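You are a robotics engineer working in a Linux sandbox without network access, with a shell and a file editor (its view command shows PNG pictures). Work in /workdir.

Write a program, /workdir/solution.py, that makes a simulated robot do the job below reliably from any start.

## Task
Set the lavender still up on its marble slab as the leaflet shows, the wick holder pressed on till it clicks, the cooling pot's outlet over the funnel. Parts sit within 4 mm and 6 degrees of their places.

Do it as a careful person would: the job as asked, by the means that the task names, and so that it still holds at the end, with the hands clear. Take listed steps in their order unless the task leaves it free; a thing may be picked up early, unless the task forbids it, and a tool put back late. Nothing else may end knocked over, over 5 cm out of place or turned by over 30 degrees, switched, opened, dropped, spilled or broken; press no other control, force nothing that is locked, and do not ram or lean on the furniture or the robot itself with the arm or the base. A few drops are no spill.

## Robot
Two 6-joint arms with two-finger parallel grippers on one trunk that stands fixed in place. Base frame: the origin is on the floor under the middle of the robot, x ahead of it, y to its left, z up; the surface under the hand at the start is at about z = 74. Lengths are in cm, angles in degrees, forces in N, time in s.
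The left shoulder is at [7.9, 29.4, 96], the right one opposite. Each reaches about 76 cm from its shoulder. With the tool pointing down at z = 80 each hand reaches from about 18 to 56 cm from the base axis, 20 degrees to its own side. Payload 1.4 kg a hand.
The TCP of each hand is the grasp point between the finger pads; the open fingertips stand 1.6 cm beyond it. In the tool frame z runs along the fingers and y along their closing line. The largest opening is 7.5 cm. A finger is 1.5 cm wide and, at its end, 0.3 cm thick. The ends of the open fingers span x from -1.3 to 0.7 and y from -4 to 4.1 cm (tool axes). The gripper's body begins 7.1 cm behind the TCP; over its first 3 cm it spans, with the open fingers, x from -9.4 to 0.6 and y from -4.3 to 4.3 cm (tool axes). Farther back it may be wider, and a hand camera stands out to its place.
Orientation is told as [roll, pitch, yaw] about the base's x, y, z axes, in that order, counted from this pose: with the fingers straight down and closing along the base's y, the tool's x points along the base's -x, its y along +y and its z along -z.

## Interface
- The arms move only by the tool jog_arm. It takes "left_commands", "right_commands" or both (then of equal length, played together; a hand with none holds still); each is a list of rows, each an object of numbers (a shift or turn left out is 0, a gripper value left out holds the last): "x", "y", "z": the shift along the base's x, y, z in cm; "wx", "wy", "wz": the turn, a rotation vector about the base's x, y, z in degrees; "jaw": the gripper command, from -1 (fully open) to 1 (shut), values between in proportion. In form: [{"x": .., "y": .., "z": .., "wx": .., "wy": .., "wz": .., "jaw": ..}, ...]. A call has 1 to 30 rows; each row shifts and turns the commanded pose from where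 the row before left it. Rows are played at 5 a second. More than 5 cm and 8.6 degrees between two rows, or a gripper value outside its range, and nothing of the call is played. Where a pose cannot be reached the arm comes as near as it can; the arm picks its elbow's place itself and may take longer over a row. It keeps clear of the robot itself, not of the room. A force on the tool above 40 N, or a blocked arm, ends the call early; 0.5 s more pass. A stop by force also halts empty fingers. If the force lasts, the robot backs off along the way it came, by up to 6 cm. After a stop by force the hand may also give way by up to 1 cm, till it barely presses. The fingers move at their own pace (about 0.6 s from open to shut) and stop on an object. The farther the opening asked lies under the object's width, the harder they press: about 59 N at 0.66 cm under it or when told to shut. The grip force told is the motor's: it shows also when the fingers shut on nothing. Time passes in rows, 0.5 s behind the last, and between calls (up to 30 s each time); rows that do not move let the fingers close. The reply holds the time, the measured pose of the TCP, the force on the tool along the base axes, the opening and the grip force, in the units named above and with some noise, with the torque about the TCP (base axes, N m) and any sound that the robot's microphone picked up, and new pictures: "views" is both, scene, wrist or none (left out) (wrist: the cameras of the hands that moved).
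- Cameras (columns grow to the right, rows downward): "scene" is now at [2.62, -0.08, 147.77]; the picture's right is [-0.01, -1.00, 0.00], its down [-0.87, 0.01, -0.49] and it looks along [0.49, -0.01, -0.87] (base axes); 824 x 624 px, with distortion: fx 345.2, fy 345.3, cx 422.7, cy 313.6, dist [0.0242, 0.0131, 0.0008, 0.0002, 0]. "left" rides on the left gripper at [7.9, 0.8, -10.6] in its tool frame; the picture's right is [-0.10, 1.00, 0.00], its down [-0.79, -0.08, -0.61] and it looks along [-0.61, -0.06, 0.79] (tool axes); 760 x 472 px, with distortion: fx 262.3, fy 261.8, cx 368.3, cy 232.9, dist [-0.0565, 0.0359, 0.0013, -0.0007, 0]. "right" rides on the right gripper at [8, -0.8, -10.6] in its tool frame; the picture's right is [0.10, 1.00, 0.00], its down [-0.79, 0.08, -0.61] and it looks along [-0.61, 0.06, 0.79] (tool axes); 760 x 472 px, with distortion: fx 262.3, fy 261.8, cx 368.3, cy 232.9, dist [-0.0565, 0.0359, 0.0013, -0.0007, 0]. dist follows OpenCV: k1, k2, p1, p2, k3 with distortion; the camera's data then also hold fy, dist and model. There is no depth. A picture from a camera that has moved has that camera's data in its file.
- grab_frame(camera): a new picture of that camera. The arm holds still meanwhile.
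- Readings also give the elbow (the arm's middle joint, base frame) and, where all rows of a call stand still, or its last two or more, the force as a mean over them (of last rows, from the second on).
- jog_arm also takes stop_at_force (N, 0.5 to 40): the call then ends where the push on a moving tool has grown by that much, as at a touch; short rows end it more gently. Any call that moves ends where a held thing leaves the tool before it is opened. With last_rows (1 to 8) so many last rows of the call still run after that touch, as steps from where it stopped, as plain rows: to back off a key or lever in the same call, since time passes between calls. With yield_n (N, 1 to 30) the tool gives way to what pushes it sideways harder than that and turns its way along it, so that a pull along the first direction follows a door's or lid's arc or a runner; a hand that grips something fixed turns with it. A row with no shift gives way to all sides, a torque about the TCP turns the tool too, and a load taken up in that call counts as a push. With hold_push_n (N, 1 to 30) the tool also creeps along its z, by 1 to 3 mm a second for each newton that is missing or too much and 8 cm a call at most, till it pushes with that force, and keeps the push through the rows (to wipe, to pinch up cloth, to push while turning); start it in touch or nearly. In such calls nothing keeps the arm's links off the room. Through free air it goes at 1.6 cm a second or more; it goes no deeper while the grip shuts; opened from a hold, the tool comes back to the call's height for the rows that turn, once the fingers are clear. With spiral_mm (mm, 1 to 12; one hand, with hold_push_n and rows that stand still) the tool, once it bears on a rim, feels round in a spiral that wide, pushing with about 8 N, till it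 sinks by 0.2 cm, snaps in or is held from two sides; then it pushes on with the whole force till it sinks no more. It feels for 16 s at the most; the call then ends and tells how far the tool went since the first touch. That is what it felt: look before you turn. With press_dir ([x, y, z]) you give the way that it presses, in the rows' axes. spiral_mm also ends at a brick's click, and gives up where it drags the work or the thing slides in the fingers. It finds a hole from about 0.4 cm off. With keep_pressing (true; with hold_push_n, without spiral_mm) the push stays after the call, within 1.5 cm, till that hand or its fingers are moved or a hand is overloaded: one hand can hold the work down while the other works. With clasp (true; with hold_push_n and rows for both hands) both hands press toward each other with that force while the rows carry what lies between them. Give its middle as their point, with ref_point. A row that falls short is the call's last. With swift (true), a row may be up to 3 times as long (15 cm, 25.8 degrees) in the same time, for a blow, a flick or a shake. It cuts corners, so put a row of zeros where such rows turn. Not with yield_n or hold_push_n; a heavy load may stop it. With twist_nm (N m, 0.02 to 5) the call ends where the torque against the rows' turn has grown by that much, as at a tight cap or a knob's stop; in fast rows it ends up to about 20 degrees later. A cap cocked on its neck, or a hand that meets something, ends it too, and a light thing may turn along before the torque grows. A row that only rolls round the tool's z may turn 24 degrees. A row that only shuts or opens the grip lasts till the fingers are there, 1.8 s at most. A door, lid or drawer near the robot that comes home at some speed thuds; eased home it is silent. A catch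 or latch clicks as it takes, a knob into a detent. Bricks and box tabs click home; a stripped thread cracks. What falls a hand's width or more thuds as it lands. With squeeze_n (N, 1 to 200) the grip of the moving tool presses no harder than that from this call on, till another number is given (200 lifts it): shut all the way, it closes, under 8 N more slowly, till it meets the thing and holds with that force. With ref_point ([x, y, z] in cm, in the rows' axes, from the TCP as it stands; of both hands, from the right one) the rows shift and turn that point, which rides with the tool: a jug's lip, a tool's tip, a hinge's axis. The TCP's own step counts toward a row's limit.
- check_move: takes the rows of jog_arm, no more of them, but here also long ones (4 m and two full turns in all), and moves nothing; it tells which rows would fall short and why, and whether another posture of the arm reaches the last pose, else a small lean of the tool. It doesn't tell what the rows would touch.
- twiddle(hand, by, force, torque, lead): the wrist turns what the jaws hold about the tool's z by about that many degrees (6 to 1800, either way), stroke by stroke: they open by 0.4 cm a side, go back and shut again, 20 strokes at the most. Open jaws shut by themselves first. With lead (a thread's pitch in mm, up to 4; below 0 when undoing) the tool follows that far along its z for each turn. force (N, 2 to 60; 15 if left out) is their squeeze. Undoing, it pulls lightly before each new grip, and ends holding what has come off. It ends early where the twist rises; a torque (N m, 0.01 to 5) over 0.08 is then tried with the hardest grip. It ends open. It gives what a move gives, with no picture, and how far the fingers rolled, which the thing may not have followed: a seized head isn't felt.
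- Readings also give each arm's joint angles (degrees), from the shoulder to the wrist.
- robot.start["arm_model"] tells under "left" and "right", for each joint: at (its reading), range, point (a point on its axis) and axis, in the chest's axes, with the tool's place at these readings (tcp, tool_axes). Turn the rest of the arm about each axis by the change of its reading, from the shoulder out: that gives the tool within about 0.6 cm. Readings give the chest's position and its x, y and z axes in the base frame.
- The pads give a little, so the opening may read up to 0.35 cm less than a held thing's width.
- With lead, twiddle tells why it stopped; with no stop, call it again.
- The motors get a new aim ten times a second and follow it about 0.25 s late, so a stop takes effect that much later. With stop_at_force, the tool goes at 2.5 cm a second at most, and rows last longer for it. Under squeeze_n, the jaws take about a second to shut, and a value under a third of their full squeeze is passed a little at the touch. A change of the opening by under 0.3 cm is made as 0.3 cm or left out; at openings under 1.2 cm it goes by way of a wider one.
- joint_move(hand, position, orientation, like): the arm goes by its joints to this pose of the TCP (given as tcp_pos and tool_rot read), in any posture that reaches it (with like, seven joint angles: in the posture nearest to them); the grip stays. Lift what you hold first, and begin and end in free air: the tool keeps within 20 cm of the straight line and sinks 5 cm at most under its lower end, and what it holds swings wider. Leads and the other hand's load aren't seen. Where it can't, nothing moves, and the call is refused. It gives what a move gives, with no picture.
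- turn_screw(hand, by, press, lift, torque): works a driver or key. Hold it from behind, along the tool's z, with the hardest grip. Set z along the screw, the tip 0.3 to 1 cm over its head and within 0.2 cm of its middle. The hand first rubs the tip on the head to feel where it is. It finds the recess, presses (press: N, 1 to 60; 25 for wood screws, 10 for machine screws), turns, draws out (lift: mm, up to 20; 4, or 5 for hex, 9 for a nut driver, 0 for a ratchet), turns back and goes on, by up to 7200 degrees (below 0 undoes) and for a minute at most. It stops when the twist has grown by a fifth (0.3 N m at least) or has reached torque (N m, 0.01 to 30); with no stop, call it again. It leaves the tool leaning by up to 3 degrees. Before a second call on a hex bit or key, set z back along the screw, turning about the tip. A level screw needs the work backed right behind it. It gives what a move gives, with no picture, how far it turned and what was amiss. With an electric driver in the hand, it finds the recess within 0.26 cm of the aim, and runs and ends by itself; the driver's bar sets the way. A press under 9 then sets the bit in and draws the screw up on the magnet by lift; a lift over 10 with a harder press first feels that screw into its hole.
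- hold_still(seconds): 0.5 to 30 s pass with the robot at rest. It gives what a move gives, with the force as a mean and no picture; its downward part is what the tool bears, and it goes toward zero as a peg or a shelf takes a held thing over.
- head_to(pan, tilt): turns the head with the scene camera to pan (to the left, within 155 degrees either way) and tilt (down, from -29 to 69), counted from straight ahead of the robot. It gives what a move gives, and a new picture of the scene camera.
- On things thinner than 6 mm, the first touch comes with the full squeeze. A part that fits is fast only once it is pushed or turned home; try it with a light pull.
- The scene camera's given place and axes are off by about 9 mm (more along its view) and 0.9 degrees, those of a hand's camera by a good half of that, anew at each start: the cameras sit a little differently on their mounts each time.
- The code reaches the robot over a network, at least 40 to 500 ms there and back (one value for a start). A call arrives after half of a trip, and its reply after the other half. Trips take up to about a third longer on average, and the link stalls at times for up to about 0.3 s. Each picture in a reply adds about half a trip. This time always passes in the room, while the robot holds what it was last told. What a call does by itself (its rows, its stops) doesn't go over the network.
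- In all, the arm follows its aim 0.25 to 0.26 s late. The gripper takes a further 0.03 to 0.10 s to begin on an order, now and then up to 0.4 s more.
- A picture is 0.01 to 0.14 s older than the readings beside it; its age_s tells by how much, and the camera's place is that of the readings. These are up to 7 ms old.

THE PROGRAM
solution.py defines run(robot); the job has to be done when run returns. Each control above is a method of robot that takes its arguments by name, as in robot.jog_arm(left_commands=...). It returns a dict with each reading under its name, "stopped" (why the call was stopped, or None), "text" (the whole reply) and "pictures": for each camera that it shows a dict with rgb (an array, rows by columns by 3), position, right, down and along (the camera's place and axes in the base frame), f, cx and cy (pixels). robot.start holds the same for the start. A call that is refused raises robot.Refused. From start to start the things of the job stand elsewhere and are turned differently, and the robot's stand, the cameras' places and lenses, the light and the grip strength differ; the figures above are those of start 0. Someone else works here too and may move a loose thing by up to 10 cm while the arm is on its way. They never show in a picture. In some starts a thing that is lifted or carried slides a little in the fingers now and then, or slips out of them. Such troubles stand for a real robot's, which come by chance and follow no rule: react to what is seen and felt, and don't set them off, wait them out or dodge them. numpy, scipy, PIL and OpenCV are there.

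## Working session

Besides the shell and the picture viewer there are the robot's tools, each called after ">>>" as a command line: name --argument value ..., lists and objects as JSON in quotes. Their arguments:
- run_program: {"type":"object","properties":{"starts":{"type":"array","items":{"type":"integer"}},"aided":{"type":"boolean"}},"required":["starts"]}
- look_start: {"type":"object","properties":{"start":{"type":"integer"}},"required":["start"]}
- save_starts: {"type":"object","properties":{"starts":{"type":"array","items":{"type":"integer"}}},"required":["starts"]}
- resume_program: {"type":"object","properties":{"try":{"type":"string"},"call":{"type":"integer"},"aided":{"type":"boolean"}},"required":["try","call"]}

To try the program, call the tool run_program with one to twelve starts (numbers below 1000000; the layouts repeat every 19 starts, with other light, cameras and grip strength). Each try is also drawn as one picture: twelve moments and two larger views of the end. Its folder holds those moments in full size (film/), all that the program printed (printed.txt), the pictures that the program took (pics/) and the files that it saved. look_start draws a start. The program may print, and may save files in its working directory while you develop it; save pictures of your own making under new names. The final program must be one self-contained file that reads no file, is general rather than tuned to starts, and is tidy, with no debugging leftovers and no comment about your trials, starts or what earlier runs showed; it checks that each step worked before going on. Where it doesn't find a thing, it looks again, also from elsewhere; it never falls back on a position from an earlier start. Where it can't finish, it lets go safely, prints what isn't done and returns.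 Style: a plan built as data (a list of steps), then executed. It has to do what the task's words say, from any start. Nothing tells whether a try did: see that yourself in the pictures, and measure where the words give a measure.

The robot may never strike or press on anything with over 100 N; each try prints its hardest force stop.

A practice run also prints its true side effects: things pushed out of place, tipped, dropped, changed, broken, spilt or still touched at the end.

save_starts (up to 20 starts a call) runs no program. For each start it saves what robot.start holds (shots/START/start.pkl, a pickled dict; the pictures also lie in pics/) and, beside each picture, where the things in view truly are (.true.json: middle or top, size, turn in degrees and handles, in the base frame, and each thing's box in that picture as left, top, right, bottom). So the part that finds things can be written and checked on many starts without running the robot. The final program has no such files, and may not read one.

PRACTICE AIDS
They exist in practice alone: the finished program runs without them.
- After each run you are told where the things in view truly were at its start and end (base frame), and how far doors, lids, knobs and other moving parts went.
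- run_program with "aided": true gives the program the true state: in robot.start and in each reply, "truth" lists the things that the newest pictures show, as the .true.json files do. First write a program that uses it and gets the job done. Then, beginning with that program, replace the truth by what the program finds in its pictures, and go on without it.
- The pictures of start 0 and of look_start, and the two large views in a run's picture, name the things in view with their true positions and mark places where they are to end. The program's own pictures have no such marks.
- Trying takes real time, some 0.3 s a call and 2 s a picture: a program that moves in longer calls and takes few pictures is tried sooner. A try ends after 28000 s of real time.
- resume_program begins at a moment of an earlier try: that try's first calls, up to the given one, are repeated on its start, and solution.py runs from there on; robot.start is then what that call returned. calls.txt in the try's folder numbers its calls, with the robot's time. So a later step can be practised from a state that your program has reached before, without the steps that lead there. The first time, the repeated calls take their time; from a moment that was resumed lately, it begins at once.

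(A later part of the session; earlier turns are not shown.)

```bash
cd /workdir/dev; cat src/72_grips.py; cat src/45_find.py
```

```text
EASY, BEARABLE, WORTH_CLEARING = 3.2, 8.0, 2.5
# How far the empty pipe rest may be slid aside, once, and still be in its place.
LEEWAY = 3.7


@dataclass
class Transfer:
    """One way to take a part to a seat: the hand, its grip, and the tool's pose in the part's frame."""
    cost: float
    step: Step
    hand: str = ""
    grip: Grip = None
    tool: np.ndarray = None

    @property
    def axial(self):
        """Whether the hand comes and goes along its fingers, as for a fallen part, rather than straight down and up."""
        return self.grip not in KIT[self.step.part].grips

    @property
    def rise(self):
        """How far the hand draws back from the part to be clear of it."""
        part = KIT[self.step.part]
        return max(min(part.radius + 1, 7) if self.axial else part.height - self.grip.tips + 2.2, 4.5)

    @property
    def lifts(self):
        """The heights above the seat at which the arm has to have room."""
        return 0, 1.5, max(self.step.approach, self.rise)


def seat(scene, step):
    """The pose that a part has when it sits in its seat."""
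    if not step.onto:
        return standing(step.seat, step.turn) @ KIT[step.part].resting(*step.lie)
    at = apply(scene.frame(step.onto), np.array(step.seat))[0]
    if step.also:
        span = (apply(scene.frame(step.also), KIT[step.also].height * UP)[0] - at) * LEVEL
        return standing(at + (span - unit(span) * KIT[step.part].feet[1, 0]) / 2, heading(span))
    base = scene.frame("pipe rest" if step.onto == "pipe rest" else "slab")
    return standing(at, heading(base[:3, 0]) + step.turn)


@cache
def strangeness(part, hand, grip):
    """A cost for each tool pose of a grip: if it is meagre, and if its camera would miss the part's tip."""
    cost = np.full(grip.tools.shape[:2], 2.0 * grip.meagre)
    for index in np.ndindex(cost.shape) if part.tip else ():
        eye, tip = grip.tools[index] @ MOUNTS[hand], np.array([part.tip], float)
        right, down, along = local(eye, tip)[0]
        in_view = abs(right) < 1.2 * along and -0.78 * along < down < 0.33 * along
        cost[index] += 1.5 * (not in_view or part.shapes[0].hides(tip, eye[:3, 3])[0])
    return cost


def stopovers(scene, name, random, lying=False):
    """Places where a part can be put down, upright or on its side; the pipe rest only moves by a little."""
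    if name == "pipe rest":
        frame = scene.frame(name)
        spots = apply(frame, KIT[name].mark) * LEVEL + about(UP, np.arange(0, 360, 30.0)) @ (LEEWAY, 0, TABLE)
        stops = [Step(name, "", tuple(spot), 0.3, turn=heading(frame[:3, 0])) for spot in spots]
    elif name == "pipe" and not lying:
        stops = [replace(PIPE_AT_REST, turn=turn) for turn in PIPE_TURNS if "pipe rest" in scene.things]
    else:
        stops = [Step(name, "", (x, y, TABLE), 0.3, turn=turn, lie=lie)
                 for x, y, turn in random.uniform((33, -35, 0), (58, 35, 360), (200, 3))
                 for lie in (KIT[name].lying if lying else [()])]
    for stop in stops:
        skin = apply(seat(scene, stop), KIT[name].skin)
        if all(other.distance(local(frame, skin)).min() > 2.5 for other, frame in scene.placed(name, stop.onto)):
            yield stop


class Choice:
    """Weighs the ways to move one part among other things. A place is a step; None is where the part is now."""

    def __init__(self, scene, name, others):
        self.scene, self.name, self.part, self.others = scene, name, KIT[name], others
        self.costs = cache(self.costs)

    def pose_at(self, place):
        return seat(self.scene, place) if place else self.scene.frame(self.name)

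    def holds(self, place):
        return product(SIDES, self.part.fallen_grips if is_fallen(self.pose_at(place)) else self.part.grips)

    def costs(self, place, hand, grip, taking):
        """How awkward each tool pose of a grip is for taking the part from a place, or for putting it there."""
        way, frame = Transfer(np.inf, place or Step(self.name, "", (), 0), hand, grip), self.pose_at(place)
        room = Room(self.scene, hand, self.others + [(self.part, frame)], grip.opening)
        if taking:
            cost = room.awkwardness(frame @ grip.tools, (0, 1.5, way.rise), 0.3, way.axial)
            return cost + strangeness(self.part, hand, grip)
        cost = room.awkwardness(frame @ grip.tools, way.lifts, axial=way.axial)
        turns = range(0, len(AZIMUTHS), max(self.part.period // 5, 1))
        return np.min([np.roll(cost, turn, axis=1) for turn in turns], axis=0)

    @property
    def effort(self):
        """How awkward it is at best to take the part."""
        return min(self.costs(None, hand, grip, True).min() for hand, grip in self.holds(None))

    def easiest(self, start, goal):
        ways = []
        for hand, grip in self.holds(start):
            cost = self.costs(start, hand, grip, True)
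            if np.isfinite(cost).any():
                cost = cost + self.costs(goal, hand, grip, False)
            ways.append(Transfer(cost.min(), goal, hand, grip, grip.tools.reshape(-1, 4, 4)[cost.argmin()]))
        return min(ways, key=lambda way: way.cost)


def next_transfer(scene, step, random):
    """The least awkward way to a part's seat where that is easy, else to the best stopover, else None.

    A fallen part that can't well be stood up is first laid down in a handier way.
    """
    choice = Choice(scene, step.part, scene.placed(step.part))
    best = choice.easiest(None, step)
    lowest, upright = best.cost, list(islice(stopovers(scene, step.part, random), 10))
    lying = islice(stopovers(scene, step.part, random, lying=True), 40 * is_fallen(scene.frame(step.part)))
    for stop in chain(upright, lying):
        if lowest < (BEARABLE if stop.lie else EASY):
            break
        leg, toll = choice.easiest(None, stop), 2.0 if stop.lie else 0.7
        if leg.cost + toll < lowest:
            onward = min(choice.easiest(stop, goal).cost for goal in [step] + upright * bool(stop.lie))
            if max(leg.cost, onward) + toll < lowest:
                best, lowest = leg, max(leg.cost, onward) + toll
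    return best if np.isfinite(lowest) else None


def clearing(scene, name, movable, random):
    """The transfer of one of the movable things that makes a part much easier to take, else None."""
    spot = apply(scene.frame(name), KIT[name].middle)
    near = sorted(movable, key=lambda other: KIT[other].distance(local(scene.frame(other), spot))[0])[:3]

    def effort(*gone, moved=()):
        return Choice(scene, name, scene.placed(name, *gone) + [(KIT[stop.part], seat(scene, stop)) for stop in moved]).effort

    enough = effort() - WORTH_CLEARING
    if effort(*near) < enough:
        for other in [other for other in near if effort(other) < enough] or near:
            choice = Choice(scene, other, scene.placed(other))
            ways = [choice.easiest(None, stop) for stop in islice(stopovers(scene, other, random), 12)]
            ways = [(effort(*near, moved=[way.step]), way) for way in ways if way.cost < BEARABLE]
            if ways := [(left + way.cost / 3, way) for left, way in ways if left < enough]:
                return min(ways, key=first)[1]
    return None


def lookouts(scene, spot, distance):
    """Hands and tool poses from which to look at a spot, the handiest first, with the ways to their cameras."""
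    axes = aim(*np.meshgrid(np.arange(0, 360, 30.0), (0.0, 20.0, 40.0))).reshape(-1, 3, 3)
    ways = []
    for hand, (farther, toll) in product(SIDES, ((0, 0), (6, 2), (14, 4))):
        tools = pose(spot - (distance + farther) * axes[..., 2], axes)
        for cost, tool in zip(Room(scene, hand, scene.placed(), WIDEST).awkwardness(tools, (0,)), tools):
            eye = (tool @ MOUNTS[hand])[:3, 3]
            if np.isfinite(cost):
                hidden = any(part.hides(local(frame, spot[None]), local(frame, eye))[0] for part, frame in scene.placed())
                ways.append((cost + toll + 8 * hidden, hand, tool, unit(eye - spot)))
    return [way[1:] for way in sorted(ways, key=first)]


class Landing:
    """The way of a held part down into a seat, at the yaw that suits the arm best as the part now hangs."""

    def __init__(self, arm, transfer):
        self.arm, self.scene, self.transfer, self.step = arm, arm.scene, transfer, transfer.step
        self.name, self.part = self.step.part, KIT[self.step.part]
        turns = standing((0, 0, 0), np.arange(0, 360.0, self.part.period or 5))
        tools = seat(self.scene, self.step) @ turns @ np.linalg.inv(self.scene.frames[self.name])
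        room = Room(self.scene, arm.hand, self.scene.placed(self.name), transfer.grip.opening)
        costs = room.awkwardness(tools, transfer.lifts, 0.3, transfer.axial)
        self.cost, self.turn, self.aside = costs.min(), turns[costs.argmin()], np.zeros(3)

    @property
    def goal(self):
        goal = seat(self.scene, self.step) @ self.turn
        if self.step.plumb:
            off = (apply(self.scene.frame("slab"), np.array(self.step.plumb))[0] - goal[:3, 3]) * LEVEL
            goal = pose(unit(off) * min(norm(off), 0.1)) @ goal
        return pose(self.aside) @ goal

    @property
    def height(self):
        """How far the part's highest foot is above its seat."""
        return (apply(self.scene.frame(self.name), self.part.feet) - apply(self.goal, self.part.feet))[:, 2].max()

    @property
    def foot(self):
        """The middle of the part's feet in the tool frame."""
        return apply(self.scene.frames[self.name], self.part.feet).mean(0)

    def tool(self, lift):
        return raised(self.goal, lift) @ np.linalg.inv(self.scene.frames[self.name])

    def trim(self, tool, upright, tolerance, tries):
        weights = np.r_[1, 1, upright, np.array([3, 3, 3 if self.part.period else 0.5]) + np.ptp(self.part.feet[:, 0]) / 3]
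        self.arm.trim(tool, self.foot, weights, tolerance, tries)

    def poise(self, aside):
        """Holds the part just over the rim, so that the shoulder alone, the steadiest joint, takes it in.

        It aims a little short, because the soft wrist lets a part that meets something slide outward.
        """
        arm = self.arm
        slopes = arm.linkage.jacobian(arm.joints, apply(arm.tool, self.foot)[0])[:3]
        yielding = slopes @ (slopes[2] / STIFFNESS)
        self.aside = aside - 0.06 * unit(yielding) * LEVEL
        entering = arm.posture(self.tool(self.step.depth - 0.2))
        entering[1] += 0.5 / slopes[2, 1]
        self.trim(self.scene.tool(arm.hand, entering), 0.45, 0.11, 4)

    def sink(self):
        """Lowers the part, past the rim in short steps that can't force it, till it is home or stuck."""
        stuck = 0
        for _ in range(12):
            height = self.height
            if height < 0.2 or stuck == 2 or (stuck and self.step.snug and height < self.step.entered):
                break
            if height < max(self.step.depth - 0.55, 0.62):
                self.arm.glide(self.tool(max(height - 2.2, 0)), stride=0.5)
            else:
                self.trim(self.tool(height - 0.5 - 0.2 * stuck * (not self.step.snug)), 1, 0, 1)
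            stuck = stuck + 1 if self.height > height - (0.25 if self.step.snug else 0.12) else 0


# ------------------------------------------------------------------- finding parts on the table

LARGE = ("slab", "leaflet", "pipe rest")
LIKELY = 0.95
# What tells the yaw of a nearly round part: a line along its spout or post, the gap to the free space
# beside that, and its paints.
FINS = {"pot": (np.linspace((3.9, 0, 1.88), (7.0, 0, 1.72), 12), 0.85, ("brass", "copper")),
        "trivet": (np.linspace((2.85, 2.85, 1.3), (2.85, 2.85, 4.5), 12), 1.3, ("black",))}


def table_spots(view):
    """A grid of points on as much of the table top as the view shows."""
    top = view.paint("table") > 0.5
    top = cv2.morphologyEx(top.astype(np.uint8), cv2.MORPH_OPEN, np.ones((7, 7), np.uint8))
    spots = np.array(list(product(np.arange(20, 92, 0.7), np.arange(-64, 64, 0.7), [TABLE])))
    spots = spots[view.shows(spots)]
    pieces = cv2.connectedComponents(cv2.dilate(top, np.ones((11, 11), np.uint8)))[1] * top
    middle = view.sample(pieces.astype(np.float32), np.round(view.pixels(spots[abs(spots[:, 1]) < 35])))
    if not middle.any():
        return spots[:0]
    piece = np.bincount(middle[middle > 0].astype(int)).argmax()
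    cv2.fillConvexPoly(top, cv2.convexHull(cv2.findNonZero((pieces == piece).astype(np.uint8))), 2)
    return spots[view.sample(top, view.pixels(spots)) == 2]


def likeness(view, part, frame, reach):
    """The best score of a part near a pose on the table, and the pose that has it."""
    outline = Outline(view, part, frame)
    if outline.share < 0.35:
        return 0.0, frame
    score = outline.overlap(frame, reach) * min(1, outline.share + 0.3) + paint_score(view, part, frame, reach)
    (shift,), (height,) = summits(score, 1)
    mark = apply(frame, part.mark)
    return height, pose(view.meeting(view.pixels(mark) + shift, mark[0, 2])[0] - mark[0]) @ frame


def open_spots(view, spots, things):
    """Which of the spots are neither taken up nor hidden by things."""
    keep = np.ones(len(spots), bool)
    for part, frame in things:
        keep &= ~part.hides(local(frame, spots + UP), local(frame, view.eye[:3, 3]))
        keep &= part.distance(local(frame, spots + 0.9 * UP)) > 0.2
    return keep


def candidates(view, spots, part, rest, yaws, paint, count=30):
    """Likely poses of a part that rests in a given way where a paint shows, with their scores."""
    if not len(spots):
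        return []
    spacing = np.clip(0.55 * part.radius, 2, 10)
    scale = view.focal[0] / np.median(norm(spots - view.eye[:3, 3]))
    paint = cv2.GaussianBlur(paint, (0, 0), 0.25 * min(part.radius, 15) * scale + 0.5)
    amounts = view.sample(paint, view.pixels(spots + apply(rest, part.mark)))
    seeds = []
    while amounts.max() > 0.2 and len(seeds) < count:
        seeds.append(spots[amounts.argmax()])
        amounts[norm(spots - seeds[-1]) < 1.5 * spacing] = 0

    def best(frame, turns, reach):
        mark = apply(frame, part.mark)[0]
        turned = standing(mark, np.array(turns, float)) @ pose(-mark) @ frame
        return max((likeness(view, part, each, reach) for each in turned), key=first)

    reach = min(int(0.9 * spacing * scale), REACH)
    found = sorted((best(pose(seed) @ rest, yaws, reach) for seed in seeds), key=first)[-8:]
    if len(yaws) > 1:
        found = [best(frame, (-8, -4, 0, 4, 8), reach // 2 + 1) for _, frame in found]
    return [best(frame, (-4, -2, 0, 2, 4) if len(yaws) > 1 else (0,), reach // 2 + 1) for _, frame in found]


def yaws_to_try(name):
    if name == "leaflet":
        return range(-120, -59, 12)
    period = KIT[name].period
    return range(0, period or 1, 20 if name in LARGE else period // 3 or 1)


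def fin_scores(view, name, frame, others):
    """How plainly a part's spout or posts show if it is turned by 0, 2, 4 ... degrees; below 0 where they are missed."""
    part, (line, gap, paints), eye = KIT[name], FINS[name], view.eye[:3, 3]
    points = apply(frame @ standing((0, 0, 0), np.arange(0, 360, 2.0)), line)
    across = gap * unit(np.cross(points[:, -1:] - points[:, :1], points - eye))
    colour = np.max([view.paint(paint) for paint in paints], axis=0)
    on, left, right = (view.sample(colour, view.pixels(points + k * across)) for k in (0, 1, -1))
    points = points.reshape(-1, 3)
    seen = view.shows(points)
    for body, place in [(part.shapes[0], frame), *others]:
        seen &= ~body.hides(local(place, points), local(place, eye))
    scores = ((on - 0.2) * (1 - np.maximum(left, right)) * seen.reshape(on.shape)).mean(1)
    nearness = min(1, 30 / norm(eye - frame[:3, 3]))
    return nearness * gaussian_filter1d(scores.reshape(-1, part.period // 2).mean(0), 1.5, mode="wrap")


def on_its_rest(view, rest):
    """The pose of the pipe, which can turn about the post of its rest."""
    frames = rest @ standing(PIPE_AT_REST.seat, np.array(PIPE_TURNS, float))
    scores = [likeness(view, KIT["pipe"], frame, 3)[0] for frame in frames]
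    return frames[np.argmax(scores + 0.3 * np.equal(PIPE_TURNS, 0))]


def survey(view, names, known):
    """The poses of the named parts that stand on the table in a view, clear of the known things.

    The large things are found first. The small parts then share the likely places out.
    """
    spots, found = table_spots(view), {}

    def share_out(group):
        places, scores, frames = [], np.zeros((len(group), 8 * len(group))), {}
        things = [(KIT[name], frame) for name, frame in {**known, **found}.items()]
        free = spots[open_spots(view, spots, things)]
        for row, name in enumerate(group):
            part = KIT[name]
            for score, frame in candidates(view, free, part, part.resting(), yaws_to_try(name), view.paint(part.paint)):
                spot = apply(frame, part.mark) * LEVEL + TABLE * UP
                column = next((k for k, at in enumerate(places) if norm(at - spot) < 2.8), len(places))
                places += [spot] * (column == len(places))
                if score > max(LIKELY * (0.6 if name == "leaflet" else 1), scores[row, column]) and open_spots(view, spot, things):
                    scores[row, column], frames[row, column] = score, frame
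        found.update({group[row]: frames[row, column] for row, column in zip(*linear_sum_assignment(-scores))
                      if (row, column) in frames})

    for name in LARGE:
        if name in names:
            share_out([name])
    if "pipe" in names and "pipe rest" in {**known, **found}:
        found["pipe"] = on_its_rest(view, {**known, **found}["pipe rest"])
    share_out([name for name in names if name not in (*LARGE, "pipe")])
    for name in found.keys() & FINS.keys():
        found[name] = found[name] @ standing((0, 0, 0), 2.0 * fin_scores(view, name, found[name], []).argmax())
    return found
```

```bash
cd /workdir/dev; cat src/30_kit.py; cat src/55_scene.py
```

```text
# ------------------------------------------------------------------------------------ the kit

AZIMUTHS = np.arange(0, 360, 5.0)
PITCHES = np.r_[-180:16:15, 25, 35, 42, 47, 50, 52, 54, 55, 56, 58, 59.5, 61, 65, 70, 75:180:15]


@dataclass(frozen=True)
class Grip:
    """A grip across an upright band: its width, and how far down the fingertips reach.

    A pinch on a wall lies `beside` the part's axis by the wall's radius. A `meagre` grip
    catches only the top of the band with the pads' ends; it serves where no other can be reached.
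    The fingers lean against the band's axis within the range of `pitches`, pass it by their `bite`
    at most, and open by some `play` more than the width. A band that is not upright has an
    `origin`: x and z in the part's frame, and the tilt of its axis.
    """
    width: float
    tips: float
    beside: float = 0.0
    squeeze: float = 60.0
    pitches: tuple = (-30, 75)
    meagre: bool = False
    bite: float = 2.0
    play: float = 2.0
    origin: tuple = (0, 0, 0)

    @property
    def opening(self):
        return min(self.width + self.play, WIDEST)

    @cached_property
    def tools(self):
        """Tool poses in the part's frame, a row for each pitch and a column for each azimuth."""
        axes = aim(*np.meshgrid(AZIMUTHS, PITCHES[PITCHES == PITCHES.clip(*self.pitches)]))
        pad = PAD + (0, 0, 0.35 * self.meagre)
        height = self.tips + np.maximum((axes[..., 2, :] @ (pad - FINGERTIP).T).max(-1), 1.7 - pad[2])
        inward = unit(axes[..., 2] * LEVEL)
        excess = np.maximum((inward[..., None, :] @ axes @ (FINGERTIP - pad).T).max(-1) - self.bite, 0)
        band = pose((self.origin[0], 0, self.origin[1]), about((0, 1, 0), self.origin[2]))
        return band @ pose(height[..., None] * UP - excess * inward + axes @ ((0, self.beside, 0) - pad), axes)

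    def anyhow(self):
        """The forms of this grip that serve for a part that does not stand."""
        if self.beside:
            return [replace(self, pitches=(-50, 50))]
        around = replace(self, pitches=(-180, 180), play=1.4)
        return [around] * (not self.meagre) + [replace(around, meagre=True, bite=0.45)]


def wall_grips(width, tips, radius):
    return [Grip(width, tips, side * radius, pitches=(-30, 50)) for side in (1, -1)]


KIT = {
    "slab": Part("white", [
        Block("white", (-15.49, -6.78, 0), (15.49, 6.78, 1.33), crease=0.6),
        ring("brass", 2.42, 3.58, 1.33, 2, x=-9.3, crease=0.6, clarity=2),
        ring("brass", 3.0, 3.21, 1.33, 2, x=4.21, crease=0.6, clarity=2),
        ring("brass", 2.32, 2.5, 1.33, 2, x=11.44, crease=0.6, clarity=2),
    ], period=360),
    "burner": Part("brass", [
        Lathe("brass", [(0, 0), (2.03, 0), (2.2, 0.18), (2.2, 2.07, 1), (1.76, 2.4), (0.6, 2.4, 0.5),
                        (0.6, 3.08), (0.48, 3.2, 0.4), (0, 3.2)]),
    ], [Grip(4.4, 1.0), Grip(4.4, 1.3, meagre=True)], weight=0.7),
    "wick holder": Part("grey", [
        Lathe("steel", [(0, 0), (1.05, 0), (1.05, 1.3), (0, 1.3)]),
        ring("grey", 0, 1.05, 1.28, 1.3, clarity=0),
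        Lathe("white", [(0, 1.3), (0.33, 1.3, 0.3), (0.33, 1.9), (0, 1.9)]),
    ], [Grip(2.1, 0.2), Grip(2.1, 0.55, meagre=True)], weight=0.1),
    "trivet": Part("black", [
        *(ring("black", 3.85, 4.25, low, low + 0.97, crease=0.15) for low in (0, 4.83)),
        *(Block("black", (3.88, -0.68, 0.97), (4.17, 0.68, 4.83), standing((0, 0, 0), yaw), crease=0)
          for yaw in (45, 135, 225, 315)),
    ], wall_grips(0.5, 4.1, 4.03), weight=1.5, period=90),
    "boiler": Part("copper", [
        Lathe("copper", [(0, 0), (3.6, 0), (3.6, 0.72, 0), (4.45, 0.72, 0), (4.94, 1.98), (4.94, 3.13),
                         (4.21, 4.59), (2.9, 5.58, 1), (2.9, 7.4), (2.65, 7.4, 1), (2.56, 7.1),
                         (2.56, 0.7, 0), (0, 0.7)]),
    ], [Grip(5.85, 5.8)], weight=2.3, lies=(115,)),
    "column": Part("copper", [
        Lathe("copper", [(1.87, 0, 0), (2.31, 0), (2.31, 1.2, 0), (2.88, 1.2), (2.88, 5.72), (2.64, 5.72, 1),
                         (2.56, 5.4), (2.56, 1.45, 0), (1.87, 1.45, 0), (1.87, 0, 0)]),
    ], [Grip(5.8, 3.4)], weight=0.7),
    "sieve": Part("purple", [
        Lathe("steel", [(0, 0), (2.4, 0), (2.4, 2.8), (0.3, 2.8, 0), (0.3, 4.6, 0), (0.65, 4.6), (0.65, 6), (0, 6)]),
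        ring("purple", 0.4, 2.1, 2.8, 2.9, clarity=0),
    ], [Grip(1.3, 4.4)], weight=0.4),
    "dome": Part("copper", [
        Lathe("copper", [(0, 0), (2.3, 0), (2.3, 1, 0), (2.88, 1, 0), (3.39, 1.84), (3.39, 2.79),
                         (2.53, 3.91), (1.14, 4.98, 1), (1.14, 6.6), (0.83, 6.6, 0.3), (0.69, 6.4, 1),
                         (0.69, 5, 0), (0, 5)]),
    ], [Grip(2.32, 5.1)], weight=1.0, lies=(121,)),
    "flask": Part("blue", [
        Lathe("blue", [(0, 0), (1.9, 0), (2.1, 0.24), (2.1, 2.37, 0.7), (0.91, 3.46, 0.3), (0.93, 5), (0.7, 5, 0.5),
                       (0.59, 4.83), (0.59, 3, 0), (0, 3)]),
    ], [Grip(2.0, 3.55, squeeze=22)], weight=0.5, gloss=3),
    "funnel": Part("white", [
        Lathe("white", [(0, 0), (0.4, 0), (0.54, 0.22), (0.54, 0.9), (1.8, 2.1, 1), (1.8, 2.92),
                        (1.48, 2.92), (1.48, 2.13, 0.5), (0.15, 1.1), (0, 1.1)]),
    ], [Grip(3.6, 1.4, squeeze=22), Grip(3.6, 2.0, squeeze=22, meagre=True)], weight=0.1, lies=(56, 90)),
    "pedestal": Part("walnut", [
        Lathe("walnut", [(0, 0), (2.66, 0), (2.79, 0.18), (2.79, 0.93, 0.7), (1.57, 2.16, 0.3), (1.57, 4.39),
                         (2.79, 5.59, 1), (2.79, 7), (2.23, 7, 0.3), (2.07, 6.8, 0.7), (2.07, 6.41, 0.5), (0, 6.41)]),
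    ], [Grip(5.6, 5.1)], weight=0.95),
    "pot": Part("copper", [
        Lathe("copper", [(0, 0), (1.9, 0), (1.9, 0.6, 0), (3.42, 0.6), (3.42, 7.2), (3.53, 7.53), (3.2, 7.53, 1),
                         (3.13, 7.2), (3.13, 0.9, 0), (0, 0.9)]),
        *tube("brass", [(3.3, 1.96), (6.9, 1.74), (7.2, 1.45), (7.2, 1)], 0.28, clarity=2.5),
    ], wall_grips(0.45, 5.4, 3.27), spare_grips=[Grip(6.84, 4.2)], weight=1.3, period=360, mark=(0, 0, 3.8), tip=(6, 0, 2.2), lies=(89,), spin=64),
    "coil": Part("copper", [
        Lathe("brass", [(0, 0), (3, 0), (3, 0.28, 0.5), (0, 0.28)]),
        ring("copper", 1.6, 2.45, 0.28, 6.2, clarity=0),
        rod("brass", (0, 0, 6.2), (0, 0, 8.42), 0.48),
        Lathe("brass", [(0, 8.42), (1.14, 8.42), (1.14, 10.5), (0.83, 10.5, 0.3), (0.69, 10.3, 1),
                        (0.69, 9, 0), (0, 9)]),
    ], [Grip(2.3, 8.35)], spare_grips=[Grip(0.96, 6.5)], weight=1.1, lies=(96,)),
    "pipe": Part("copper", [
        Lathe("brass", [(0, 4.7), (0.45, 4.7), (0.57, 4.9), (0.57, 5.88, 0), (1.03, 5.88, 0.3), (1.03, 6.26),
                        (0.77, 6.26, 0), (0.77, 9.48), (0.48, 9.48, 0.5), (0.48, 8.2, 0), (0, 8.2)]),
        Lathe("brass", [(0, 0), (0.45, 0), (0.57, 0.2), (0.57, 1.18, 0), (1.03, 1.18, 0.3), (1.03, 1.7), (0, 1.7)],
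              pose((13.52, 0, 0))),
        *tube("copper", [(0.3, 7.16), (4.54, 7.87), (10.32, 6.19), (13.08, 4.68), (13.54, 3.8), (13.52, 1.7)], 0.55),
    ], [Grip(1.6, 6.7), Grip(1.6, 7.95)], spare_grips=[Grip(1.1, -0.9, origin=(7.4, 7.04, 106))], weight=1.0, period=360, feet=[(0, 0, 4.7), (13.52, 0, 0)], tip=(14.2, 0, 3),
        lies=(98,), spin=86, mark=(6.75, 0, 7.2)),
    "thermometer": Part("white", [
        Lathe("steel", [(0, 0), (0.16, 0), (0.27, 0.2), (0.27, 1.2, 0), (1.49, 1.2), (1.48, 2.3), (0, 2.3)]),
        ring("white", 0, 1.4, 2.29, 2.31, clarity=0),
    ], [Grip(3.05, 0.7, squeeze=22), *(Grip(3.05, tips, squeeze=22, meagre=True) for tips in (1.45, 1.8))], weight=0.25, lies=(42, 90)),
    "pipe rest": Part("wood", [
        Block("wood", (-2.25, -7.02, 0), (15.78, 2.0, 1.76), crease=0.5),
        Lathe("wood", [(0, 1.76), (1.27, 1.76, 0), (1.27, 6.48), (0, 6.48)]),
    ], [Grip(2.54, 3.8)], period=360, mark=(6.75, -2.5, 1.76)),
    "leaflet": Part("white", [
        Block("white", (-21, 0, 0.1), (21, 0.3, 30.6), pose(axes=about((1, 0, 0), -29.0))),
        Block("card", (-17, 10, 0), (17, 19.3, 14), clarity=0),
    ], period=360, mark=(0, 3, 5)),
}


@dataclass(frozen=True)
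class Step:
    """Puts a part on its seat, a point in the frame of what it stands on, `depth` deep in it.

    On its way down it has to come `over` things of that height. A part with a second foot
    has that `also` in another part. `turn` is its yaw against the slab, the pipe rest or, on
    the bare table, the robot. The play in a wide seat is used to keep the stack `plumb` over
    that point of the slab. A `snug` part binds in its seat as long as it is held; it is let go
    as soon as its foot is in, and slides home. On the bare table a part may also `lie`.
    """
    part: str
    onto: str
    seat: tuple
    depth: float
    over: float = 0.0
    clicks: bool = False
    also: str = ""
    turn: float = 0.0
    plumb: tuple = ()
    snug: bool = False
    lie: tuple = ()

    @property
    def approach(self):
        """The height above the seat from which the part goes straight down."""
        return max(self.depth, self.over) + 2.0

    @property
    def entered(self):
        """The height above the seat under which the part is surely in, and may be let go."""
        if not self.onto:
            return 0.8
        return self.depth - 0.08 if self.snug else np.clip(0.45 * self.depth, 0.3, 0.6)


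FIRE_RING, COOLER_RING, FLASK_RING = (-9.3, 0, 1.36), (4.21, 0, 1.36), (11.44, 0, 1.36)
PLAN = [
    Step("burner", "slab", FIRE_RING, 0.64),
    Step("wick holder", "burner", (0, 0, 2.4), 0.8, clicks=True),
    Step("trivet", "slab", FIRE_RING, 0.64, over=4.3),
    Step("boiler", "trivet", (0, 0, 5.06), 0.74, plumb=FIRE_RING),
    Step("column", "boiler", (0, 0, 6.17), 1.2, plumb=FIRE_RING),
    Step("sieve", "column", (0, 0, 1.48), 4.25),
    Step("dome", "column", (0, 0, 4.72), 1.0, over=2.8, plumb=FIRE_RING),
    Step("flask", "slab", FLASK_RING, 0.64),
    Step("funnel", "flask", (0, 0, 3.82), 1.18, snug=True),
    Step("pedestal", "slab", COOLER_RING, 0.64),
    Step("pot", "pedestal", (0, 0, 6.41), 0.6, plumb=COOLER_RING),
    Step("coil", "pot", (0, 0, 0.92), 6.6, plumb=COOLER_RING),
    Step("pipe", "dome", (0, 0, 0.7), 1.2, also="coil"),
    Step("thermometer", "pipe", (0, 0, 8.33), 1.15),
]
PIPE_AT_REST = Step("pipe", "pipe rest", (0, 0, 0.6), 1.2)
PIPE_TURNS = (0, 20, -40, 40, -60, 60, -90, 90, 120, -120)


class Scene(Belief):
    """The belief, fed with pictures.

    It also keeps the scores of the yaws that are still `unsure`, and the hands and tool poses `tried` for gripping.
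    """

    def __init__(self):
        super().__init__()
        self.openings = dict.fromkeys(SIDES, WIDEST)
        self.things, self.unsure, self.tried = [], {}, []

    @property
    def missing(self):
        return [name for name in KIT if name not in self.things]

    def placed(self, *left_out):
        """The known things with their poses, as obstacles or as what blocks a view."""
        return [(KIT[name], self.frame(name)) for name in self.things if name not in left_out]

    def arm_spheres(self, hand):
        joints = self.postures[hand][0]
        return LINKAGES[hand].spheres(joints + self.bias(hand, joints), self.openings[hand])

    def view(self, camera, picture):
        """A picture with its camera's likely pose, and with the robot's own body masked."""
        view = View(picture)
        view.eye = self.frame(camera)
        for hand in SIDES:
            if camera == hand + " camera":
                view.mask_fingers(self.frame(hand), self.openings[hand])
            else:
                view.mask_spheres(*self.arm_spheres(hand))
        return view

    def take(self, found, name, camera):
        frame, slopes = self.against(name, camera)
        self.learn(slopes, *found.evidence(frame))

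    def see_fingers(self, hand, picture):
        camera, view = hand + " camera", View(picture)
        view.eye = self.frame(camera)
        view.tones = np.minimum(view.tones, np.percentile(view.tones[380:470, 300:440], 60) + 0.14)
        tool, slopes = self.against(hand, camera)
        found = fit(view, Fingers, tool, slopes @ self.covariance @ slopes.T)
        if found and found.quality > 0.4:
            self.take(found, hand, camera)
        return found

    def add(self, name, frame, spread=None):
        """Notes a part that was found standing on the table or, given a spread, in any pose."""
        if spread is None:
            spread = spreads((1.5, 1.5, 0.033), (0.1, 0.1, 4 if KIT[name].period else 0.1))
        self.put(name, frame, spread)
        self.things.append(name)
        if name in FINS:
            self.unsure[name] = 0.0

    def lose(self, name):
        """Forgets a thing that is no longer where it was."""
        self.carriers[name] = None
        self.unsure.pop(name, None)
        self.things = [other for other in self.things if other != name]

    def slip(self, name, sink, shift, swing, tilt, twist):
        """The spread of a held part that may sink, shift, swing about the closing line, tilt, and twist about the upright."""
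        spread, up = spreads(shift, (tilt, swing, tilt)), self.frame(self.carriers[name])[2, :3]
        spread[:3, :3] += sink ** 2 * np.outer(up, up)
        spread[3:, 3:] += np.radians(twist) ** 2 * np.outer(up, up)
        lever = carried(self.frames[name][:3, 3] - PAD)
        return lever @ spread @ lever.T

    def gripped(self, name, hand, grip):
        """Notes that the fingers have closed on a part, which they may have turned to suit their pads."""
        self.hand_over(name, hand)
        tilt = 2.0 if grip.beside else 0.8
        self.doubt(name, self.slip(name, 0, (0.1, 0.2, 0.1), tilt, tilt, 6 * bool(KIT[name].period)))

    def seated(self, step, goal):
        """Notes that a part was let go in its seat, where it rights itself."""
        self.hand_over(step.part, None)
        if step.lie:
            return self.doubt(step.part, ROUGHLY)
        off = abs(self.frame(step.part) - goal)[:3, 3]
        self.doubt(step.part, spreads(off + (0.1, 0.1, 0.15), (2, 2, 3 * bool(KIT[step.part].period))))
        yaw, play = heading((goal if step.also else self.frame(step.part))[:3, 0]), 0.15 if step.onto else 5
        self.tie(step.part, step.onto, standing(goal[:3, 3], yaw), spreads((play, play, 0.05), (0.5, 0.5, 0.7 if step.also else 10)))

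    def try_fit(self, view, camera, name, doubt=np.zeros((6, 6))):
        """Fits one thing to a view; `doubt` widens the spread of its pose for this fit."""
        view.eye = self.frame(camera)
        frame, slopes = self.against(name, camera)
        own = slopes[:, self.slots[name]]
        spread = slopes @ self.covariance @ slopes.T + own @ doubt @ own.T
        return fit(view, KIT[name], frame, spread, self.placed(name))

    def presence(self, name, found):
        """How plainly a thing shows where it was fitted, by its edges and its colours."""
        return found.quality + 0.4 * paint_score(found.outline.view, KIT[name], found.frame, 2, self.placed(name)).max()

    def check_yaw(self, view, name):
        """Adds up what the views show of a nearly round part's yaw, and turns it to suit, till that is plain."""
        scores = self.unsure.pop(name) + fin_scores(view, name, self.frame(name), self.placed(name))
        best = scores.argmax()
        if abs(wrapped(2 * best, KIT[name].period)) > 10:
            self.frames[name] = self.frames[name] @ standing((0, 0, 0), 2.0 * best)
            spin = np.r_[0, 0, 0, np.radians(5) * self.frames[name][:3, 2]]
            self.doubt(name, np.outer(spin, spin))
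            scores = np.roll(scores, -best)
        if scores.max() < max(scores[9:-8].max(), 0) + 0.7:
            self.unsure[name] = scores

    def see(self, view, camera, main=None, mishap=None):
        """Fits all things in a view, the plainest first and the `main` one last, and returns their fits.

        A mishap may have upset the main thing within that spread; this is believed only if it fits far better.
        """
        fits = {}
        sizes = {name: KIT[name].radius / norm(apply(self.frame(name), KIT[name].middle)[0] - view.eye[:3, 3])
                 for name in self.things if name != "leaflet" or camera == "head"}
        for name in sorted(sizes, key=lambda name: (name == main, -sizes[name])):
            if sizes[name] * view.focal[0] < 7 and camera != "head":
                continue
            found = self.try_fit(view, camera, name)
            if found and name == main and mishap is not None:
                upset = self.try_fit(view, camera, name, mishap)
                if upset and upset.quality > max(found.quality + (0.08 if KIT[name].period else 0.15), 0.25):
                    self.doubt(name, mishap)
                    found = upset
            if found:
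                fits[name] = found
                if found.quality > (0.22 if name == main else 0.3) and found.surprise < 30:
                    self.take(found, name, camera)
        view.eye = self.frame(camera)
        for name in fits.keys() & self.unsure.keys():
            if fits[name].quality > 0.25:
                self.check_yaw(view, name)
        return fits
```

```bash
cd /workdir/dev; cat src/50_belief.py; cat src/60_control.py; cat a6.py
```

```text
# ------------------------------------------------------------------------------------- belief

# An arm's errors: joint offsets, flex under its weight, backlash, base shift, and the slack that is left.
OFFSETS, FLEX, BACKLASH, BASE, SLACK = slice(0, 6), slice(6, 12), slice(12, 18), slice(18, 21), slice(21, 27)
SLACK_SPREAD = spreads(0.15, 0.3)
ARM_SPREAD = block_diag(np.diag(np.r_[[2.2] * 6, 0.01, 0.15, 0.15, 0.4, 0.4, 0.4, [0.12] * 6, 0.2, 0.2, 0.3] ** 2),
                        SLACK_SPREAD)


class Belief:
    """A Kalman filter over the errors of both arms and the poses of cameras and things.

    A camera or thing either stands in the room or rides with a hand; its pose and its errors
    are then kept in that hand's tool frame.
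    """

    def __init__(self):
        self.covariance, self.slots = np.zeros((0, 0)), {}
        self.errors, self.postures, self.frames, self.carriers = {}, {}, {}, {}
        for hand in SIDES:
            self.errors[hand] = np.zeros(len(ARM_SPREAD))
            self.postures[hand] = STRAIGHT_AHEAD, np.zeros(6)
            self.open(hand, ARM_SPREAD)
            self.put(hand + " camera", MOUNTS[hand], spreads((0.35, 0.35, 0.45), 0.35), hand)

    def open(self, name, spread):
        """Starts the errors of something afresh."""
        if name not in self.slots:
            self.slots[name] = slice(len(self.covariance), len(self.covariance) + len(spread))
            self.covariance = np.pad(self.covariance, (0, len(spread)))
        slot = self.slots[name]
        self.covariance[slot], self.covariance[:, slot] = 0, 0
        self.covariance[slot, slot] = spread

    def put(self, name, frame, spread, carrier=None):
        self.frames[name], self.carriers[name] = frame, carrier
        self.open(name, spread)

    def doubt(self, name, spread):
        self.covariance[self.slots[name], self.slots[name]] += spread

    def moved(self, hand, joints, sense):
        """Takes a new reading of an arm; its slack is forgotten as the posture changes."""
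        kept = np.exp(-norm(joints - self.postures[hand][0]) / 25)
        self.postures[hand] = joints, sense
        slot = np.arange(len(self.covariance))[self.slots[hand]][SLACK]
        self.errors[hand][SLACK] *= kept
        self.covariance[slot] *= kept
        self.covariance[:, slot] *= kept
        self.covariance[np.ix_(slot, slot)] += (1 - kept ** 2) * SLACK_SPREAD

    def bias(self, hand, joints):
        """By how much the joints truly stand off their readings."""
        errors = self.errors[hand]
        return errors[OFFSETS] + errors[FLEX] * LINKAGES[hand].weight_moments(joints)

    def tool(self, hand, joints):
        """The true pose of a tool at these readings."""
        errors, sense = self.errors[hand], self.postures[hand][1]
        tool = LINKAGES[hand].tool(joints + self.bias(hand, joints) + errors[BACKLASH] * sense)
        return nudged(tool, errors[SLACK] + np.r_[errors[BASE], 0, 0, 0])

    def posture(self, hand, tool):
        """The readings at which a tool truly has this pose; NaN where there are none."""
        linkage = LINKAGES[hand]
        joints = linkage.solve(tool) - self.bias(hand, self.postures[hand][0])
        for _ in range(3):
            if np.isfinite(joints).all():
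                joints = joints + np.linalg.solve(linkage.jacobian(joints + self.bias(hand, joints), tool[:3, 3]),
                                                  motion_between(self.tool(hand, joints), tool))
        return joints

    def locate(self, name):
        """The pose of something in the room, and how it depends on the filter's errors."""
        slopes = np.zeros((6, len(self.covariance)))
        if name in SIDES:
            (joints, sense), linkage = self.postures[name], LINKAGES[name]
            tool = self.tool(name, joints)
            turning = linkage.jacobian(joints + self.bias(name, joints), tool[:3, 3])
            slopes[:, self.slots[name]] = np.c_[turning, turning * linkage.weight_moments(joints), turning * sense,
                                                np.eye(6, 3), np.eye(6)]
            return tool, slopes
        base = np.eye(4)
        if self.carriers[name]:
            base, slopes = self.locate(self.carriers[name])
            slopes = carried(base[:3, :3] @ self.frames[name][:3, 3]) @ slopes
        slopes[:, self.slots[name]] = block_diag(base[:3, :3], base[:3, :3])
        return base @ self.frames[name], slopes

    def frame(self, name):
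        return self.locate(name)[0]

    def against(self, name, other):
        """The pose of something, and how the errors move it as seen from something else."""
        (frame, slopes), (base, base_slopes) = self.locate(name), self.locate(other)
        return frame, slopes - carried(frame[:3, 3] - base[:3, 3]) @ base_slopes

    def hand_over(self, name, carrier):
        """Lets a thing ride with a hand from now on, or stand in the room."""
        frame, slopes = self.against(name, carrier) if carrier else self.locate(name)
        back = np.linalg.inv(self.frame(carrier)) if carrier else np.eye(4)
        change = np.eye(len(self.covariance))
        change[self.slots[name]] = block_diag(back[:3, :3], back[:3, :3]) @ slopes
        self.covariance = change @ self.covariance @ change.T
        self.frames[name], self.carriers[name] = back @ frame, carrier

    def learn(self, slopes, information, vector):
        """Takes in evidence, in information form, about the quantities slopes @ errors."""
        shared = self.covariance @ slopes.T
        gain = shared @ np.linalg.inv(np.eye(len(slopes)) + information @ slopes @ shared)
        self.covariance -= gain @ information @ shared.T
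        self.covariance = (self.covariance + self.covariance.T) / 2
        correction = gain @ vector
        for name, slot in self.slots.items():
            if name in SIDES:
                self.errors[name] += correction[slot]
            else:
                self.frames[name] = nudged(self.frames[name], correction[slot])

    def tie(self, name, other, frame, spread):
        """Takes in that a thing has this pose and is fixed to another, within a spread."""
        now, slopes = self.against(name, other) if other else self.locate(name)
        information = np.linalg.inv(spread)
        self.learn(slopes, information, information @ motion_between(now, frame))


# -------------------------------------------------------------------------------- arm control

# Degrees by which each joint trails its command, and how that grows with the N m that it bears.
FRICTION_LAG = np.array([0.365, 0.4, 0.6, 1.05, 1.01, 0.79])
LAG_PER_MOMENT = np.array([0, 0.135, 0.079, 0.13, 0, 0])
SAG_PER_MOMENT = np.array([0, -0.029, -0.04, -0.025, 0, 0])
STICTION = np.array([0.12, 0.06, 0.18, 0.1, 0.09, 0.06])
# The share of its last shortfall by which a joint falls short again when it goes on the same way.
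PERSISTENCE = np.array([0.3, 0.55, 0.2, 0, 0, 0.2])
STIFFNESS = np.radians([80, 80, 80, 10, 10, 10])
JITTER = np.array([0.125, 0.096, 0.165, 0.112, 0.177, 0.104])
COMMAND_NOISE = spreads(0.07, 0.13)
ROW_KEYS = ("x", "y", "z", "wx", "wy", "wz")


class Arm:
    """Drives one arm to joint readings, leading each joint by the lag of its friction and its load."""

    def __init__(self, robot, scene, hand):
        self.robot, self.scene, self.hand, self.linkage = robot, scene, hand, LINKAGES[hand]
        self.sense, self.short, self.lag, self.clicked = np.zeros(6), np.zeros(6), FRICTION_LAG, False
        self.read(robot.start)
        self.command = self.joints
        self.bear(0)

    @property
    def tool(self):
        return self.scene.frame(self.hand)

    def bear(self, load, point=PAD, doubt=0.0):
        """Sets the weight in N that hangs on a point of the tool; below 0, the tool presses down.

        While there is doubt about it, it is learned from how far the moves fall short.
        """
        self.load, self.load_point, self.load_variance = load, point, doubt ** 2

    def give(self, joints):
        """The degrees by which each joint has to be led for each newton of load."""
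        point = apply(self.linkage.tool(joints), self.load_point)[0]
        return np.degrees(self.linkage.jacobian(joints, point)[2]) / 100 / STIFFNESS

    def read(self, reply):
        axes = Rotation.from_euler("xyz", reply[self.hand + "_tool_rot"], degrees=True).as_matrix()
        self.joints = self.linkage.solve(pose(reply[self.hand + "_tcp_pos"], axes @ POINTING_DOWN))
        self.reply, self.opening = reply, reply[self.hand + "_gripper_width"]
        self.clicked |= any(sound in str(reply.get("heard")) for sound in ("snap", "click"))
        self.scene.moved(self.hand, self.joints, self.sense)
        self.scene.openings[self.hand] = self.opening

    def jog(self, rows, **options):
        self.read(self.robot.jog_arm(**{self.hand + "_commands": rows}, **options))
        if self.reply["stopped"]:
            self.command = self.joints
            raise Trouble(self.reply["stopped"])
        if "out of reach" in self.reply["text"]:
            reply = self.reply
            self.catch_up()
            self.reply = reply

    def catch_up(self):
        """Gives the last command anew: a row that falls short changes it, and so does a stop of either arm."""
        tool = self.linkage.tool(self.command)
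        turn = Rotation.from_matrix(tool[:3, :3] @ POINTING_DOWN).as_euler("xyz", degrees=True)
        with suppress(self.robot.Refused):
            self.read(self.robot.joint_move(hand=self.hand, position=tool[:3, 3].tolist(), orientation=turn.tolist(),
                                            like=np.insert(self.command, 2, 0).tolist()))

    def look(self):
        self.jog([{"z": 0.0}], views="wrist")

    def set_opening(self, opening, **options):
        self.jog([{"jaw": jaw_for(opening)}], **options)

    def lead(self, posture, moving=True):
        """The command that brings the joints to a posture."""
        moments, bent = self.linkage.weight_moments(posture), self.load * self.give(posture)
        lag = self.lag + LAG_PER_MOMENT * abs(moments - bent * STIFFNESS)
        lead = SAG_PER_MOMENT * moments + bent + self.sense * lag * np.where(moving, 1, 0.25)
        return np.clip(posture + lead, JOINT_LOW, JOINT_HIGH)

    def play(self, commands, opening=None, look=False):
        """Plays one row for each command, comes to rest and, if asked, takes a picture."""
        tools, rows = self.linkage.tool(np.array([self.command, *commands])), []
        for start, end in zip(tools, tools[1:]):
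            motion = motion_between(start, end) * np.repeat([1, np.degrees(1)], 3)
            count = int(max(norm(motion[:3]) / 4.9, norm(motion[3:]) / 8.4)) + 1
            rows += [dict(zip(ROW_KEYS, map(float, motion / count))) for _ in range(count)]
        rows += [{"z": 0.0}] * (1 + look)
        if opening is not None:
            rows[0]["jaw"] = jaw_for(opening)
        self.command = commands[-1]
        for begin in range(0, len(rows), 30):
            self.jog(rows[begin:begin + 30], **({"views": "wrist"} if look and begin + 30 >= len(rows) else {}))

    def push(self, posture, forces, point):
        """Presses straight down with a point of the tool, one force a row, on what it rests on in that posture."""
        commands = []
        for force in forces:
            self.bear(-force, point)
            commands.append(self.lead(posture))
        self.play(commands)

    def follow(self, postures, **options):
        """Goes through postures, one a row, and learns the load from how far the joints fall short."""
        moving = abs(postures - self.joints).max(0) > 0.04
        commands, last = [], self.joints
        for posture in postures:
            self.sense = np.clip(self.sense + (posture - last) / 0.05, -1, 1)
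            commands.append(self.lead(posture, moving))
            last = posture
        self.play(commands, **options)
        self.short, give = np.clip((last - self.joints) * self.sense * moving, -0.25, 0.6), self.give(last)
        gain = self.load_variance * give * moving * (abs(self.sense) == 1) / (2 * JITTER) ** 2
        self.load += gain @ (last - self.joints) / (1 + gain @ give)
        self.load_variance /= 1 + gain @ give

    def travel(self, waypoints, speed, **options):
        """Goes through postures in free air, easing into and out of each, and learns the joints' lag."""
        postures = []
        for start, end in zip(waypoints, waypoints[1:]):
            tools = self.linkage.tool(np.linspace(start, end, 9))
            turn = Rotation.from_matrix(tools[1:, :3, :3] @ tools[:-1, :3, :3].swapaxes(1, 2)).magnitude()
            steps = np.maximum(norm(np.diff(tools[:, :3, 3], axis=0)) / 4.4, np.degrees(turn) / 7.6)
            along = np.r_[0, np.cumsum(np.maximum(steps, abs(end - start).max() / 80) + 1e-9)] / speed
            strides = np.r_[0.5, np.ones(max(int(np.ceil(along[-1] - 1.4)), 0)), 0.65, 0.25]
            shares = np.interp(np.cumsum(strides) / strides.sum() * along[-1], along, np.linspace(0, 1, 9))
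            postures += list(start + shares[:, None] * (end - start))
        self.follow(np.array(postures), **options)
        self.lag = self.lag + 0.12 * (abs(end - start) > 2) * np.clip((end - self.joints) * self.sense, -0.5, 0.5)

    def posture(self, tool):
        joints = self.scene.posture(self.hand, tool)
        if joint_room(joints) < 0:
            raise Trouble(f"out of the {self.hand} arm's reach")
        return joints

    def glide(self, *tools, stride=1.3, **options):
        """Moves the tool along straight lines through poses, `stride` cm a row at most."""
        postures, start = [], self.linkage.tool(self.joints)
        for tool in tools:
            motion = motion_between(start, self.linkage.tool(self.posture(tool)))
            count = int(max(norm(motion[:3]) / stride, np.degrees(norm(motion[3:])) / 5)) + 1
            postures += [self.linkage.solve(nudged(start, motion * (k + 1) / count)) for k in range(count)]
            start = nudged(start, motion)
        postures.insert(-1, 0.7 * postures[-1] + 0.3 * ([self.joints] + postures)[-2])
        self.follow(np.array(postures), **options)

    def trim(self, tool, point, weights, tolerance, tries=4):
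        """Brings a point that rides with the tool to its goal, moving as few joints as will do.

        Each joint that moves adds its own jitter. Returns the weighted error that is left.
        """
        for attempt in range(tries + 1):
            now = self.tool @ pose(point)
            error = motion_between(now, tool @ pose(point)) * weights
            if norm(error) < tolerance or attempt == tries:
                break
            used = np.array(list(product((0, 1), repeat=6)))
            slopes = self.linkage.jacobian(self.joints, now[:3, 3]) * weights[:, None] * used[:, None]
            steps = np.linalg.pinv(slopes) @ error * used
            inverse = np.linalg.inv(self.linkage.jacobian(self.joints, self.tool[:3, 3]))
            noise = np.diag(JITTER ** 2) + inverse @ COMMAND_NOISE @ inverse.T
            risk = norm(error - np.einsum("nab,nb->na", slopes, steps)) ** 2 + np.einsum("nab,bc,nac->n", slopes, noise, slopes)
            risk += (0.012 * norm(steps) ** 2) ** 2
            if risk.argmin() == 0:
                break
            step = steps[risk.argmin()]
            step -= self.scene.errors[self.hand][BACKLASH] * (np.sign(step) - self.sense) * (step != 0)
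            step += np.sign(step) * (STICTION + PERSISTENCE * self.short * (step * self.sense > 0))
            self.follow(self.joints + np.array([[0.6], [1]]) * step)
        return norm(error)


def jaw_for(opening):
    return float(np.clip(1 - 2 * opening / WIDEST, -1, 1))
from lg import *
ims=[]
for run in sys.argv[1:]:
    E=load(run); H=[e for e in E if e[0]=='see' and e[3]=='head']
    drop=next((e for e in E if e[0]=='print' and 'left the tool' in e[3]),None)
    if not drop: continue
    name=drop[2]; first_frames=next(e for e in reversed(E) if e[0]=='see' and 'get_to_know' in e[10])[8]
    h=next(e for e in H if e[1]>drop[1]); sc=pickle.loads(h[5]); v=sc.view('head',pic(h)); v0=View(pic(H[0])); things=sc.placed(name)
    T=h[9].get(name); W=world_yaw(E); true=centre('slab',sc.frame('slab'))+W.T@(np.array(T['centre'])-h[9]['slab']['centre']) if T else np.zeros(3)
    spots=inner_spots(v,things); moved=[(KIT[n],sc.frame(n)) for n in sc.things if n!=name and (n not in first_frames or norm((sc.frame(n)-first_frames[n])[:3,3])>1.5)]
    a=novelty(v,v0,name,spots,moved); o=f'{run} {name} leads'; im=v.rgb.copy()
    for k in range(5):
        i=a.argmax(); o+=f' {a[i]:.2f}@{norm((spots[i]-true)[:2]):.0f}'
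        if a[i]>.04: cv2.circle(im,tuple(int(x) for x in v.pixels(spots[i][None]+UP)[0]),12,(255,255*(k>0),0),1)
        a[norm(spots-spots[i])<4.5]=0
    print(o); ims.append(np.ascontiguousarray(im[170:440,130:760]))
save('../pics/a.png',ims,2)
```

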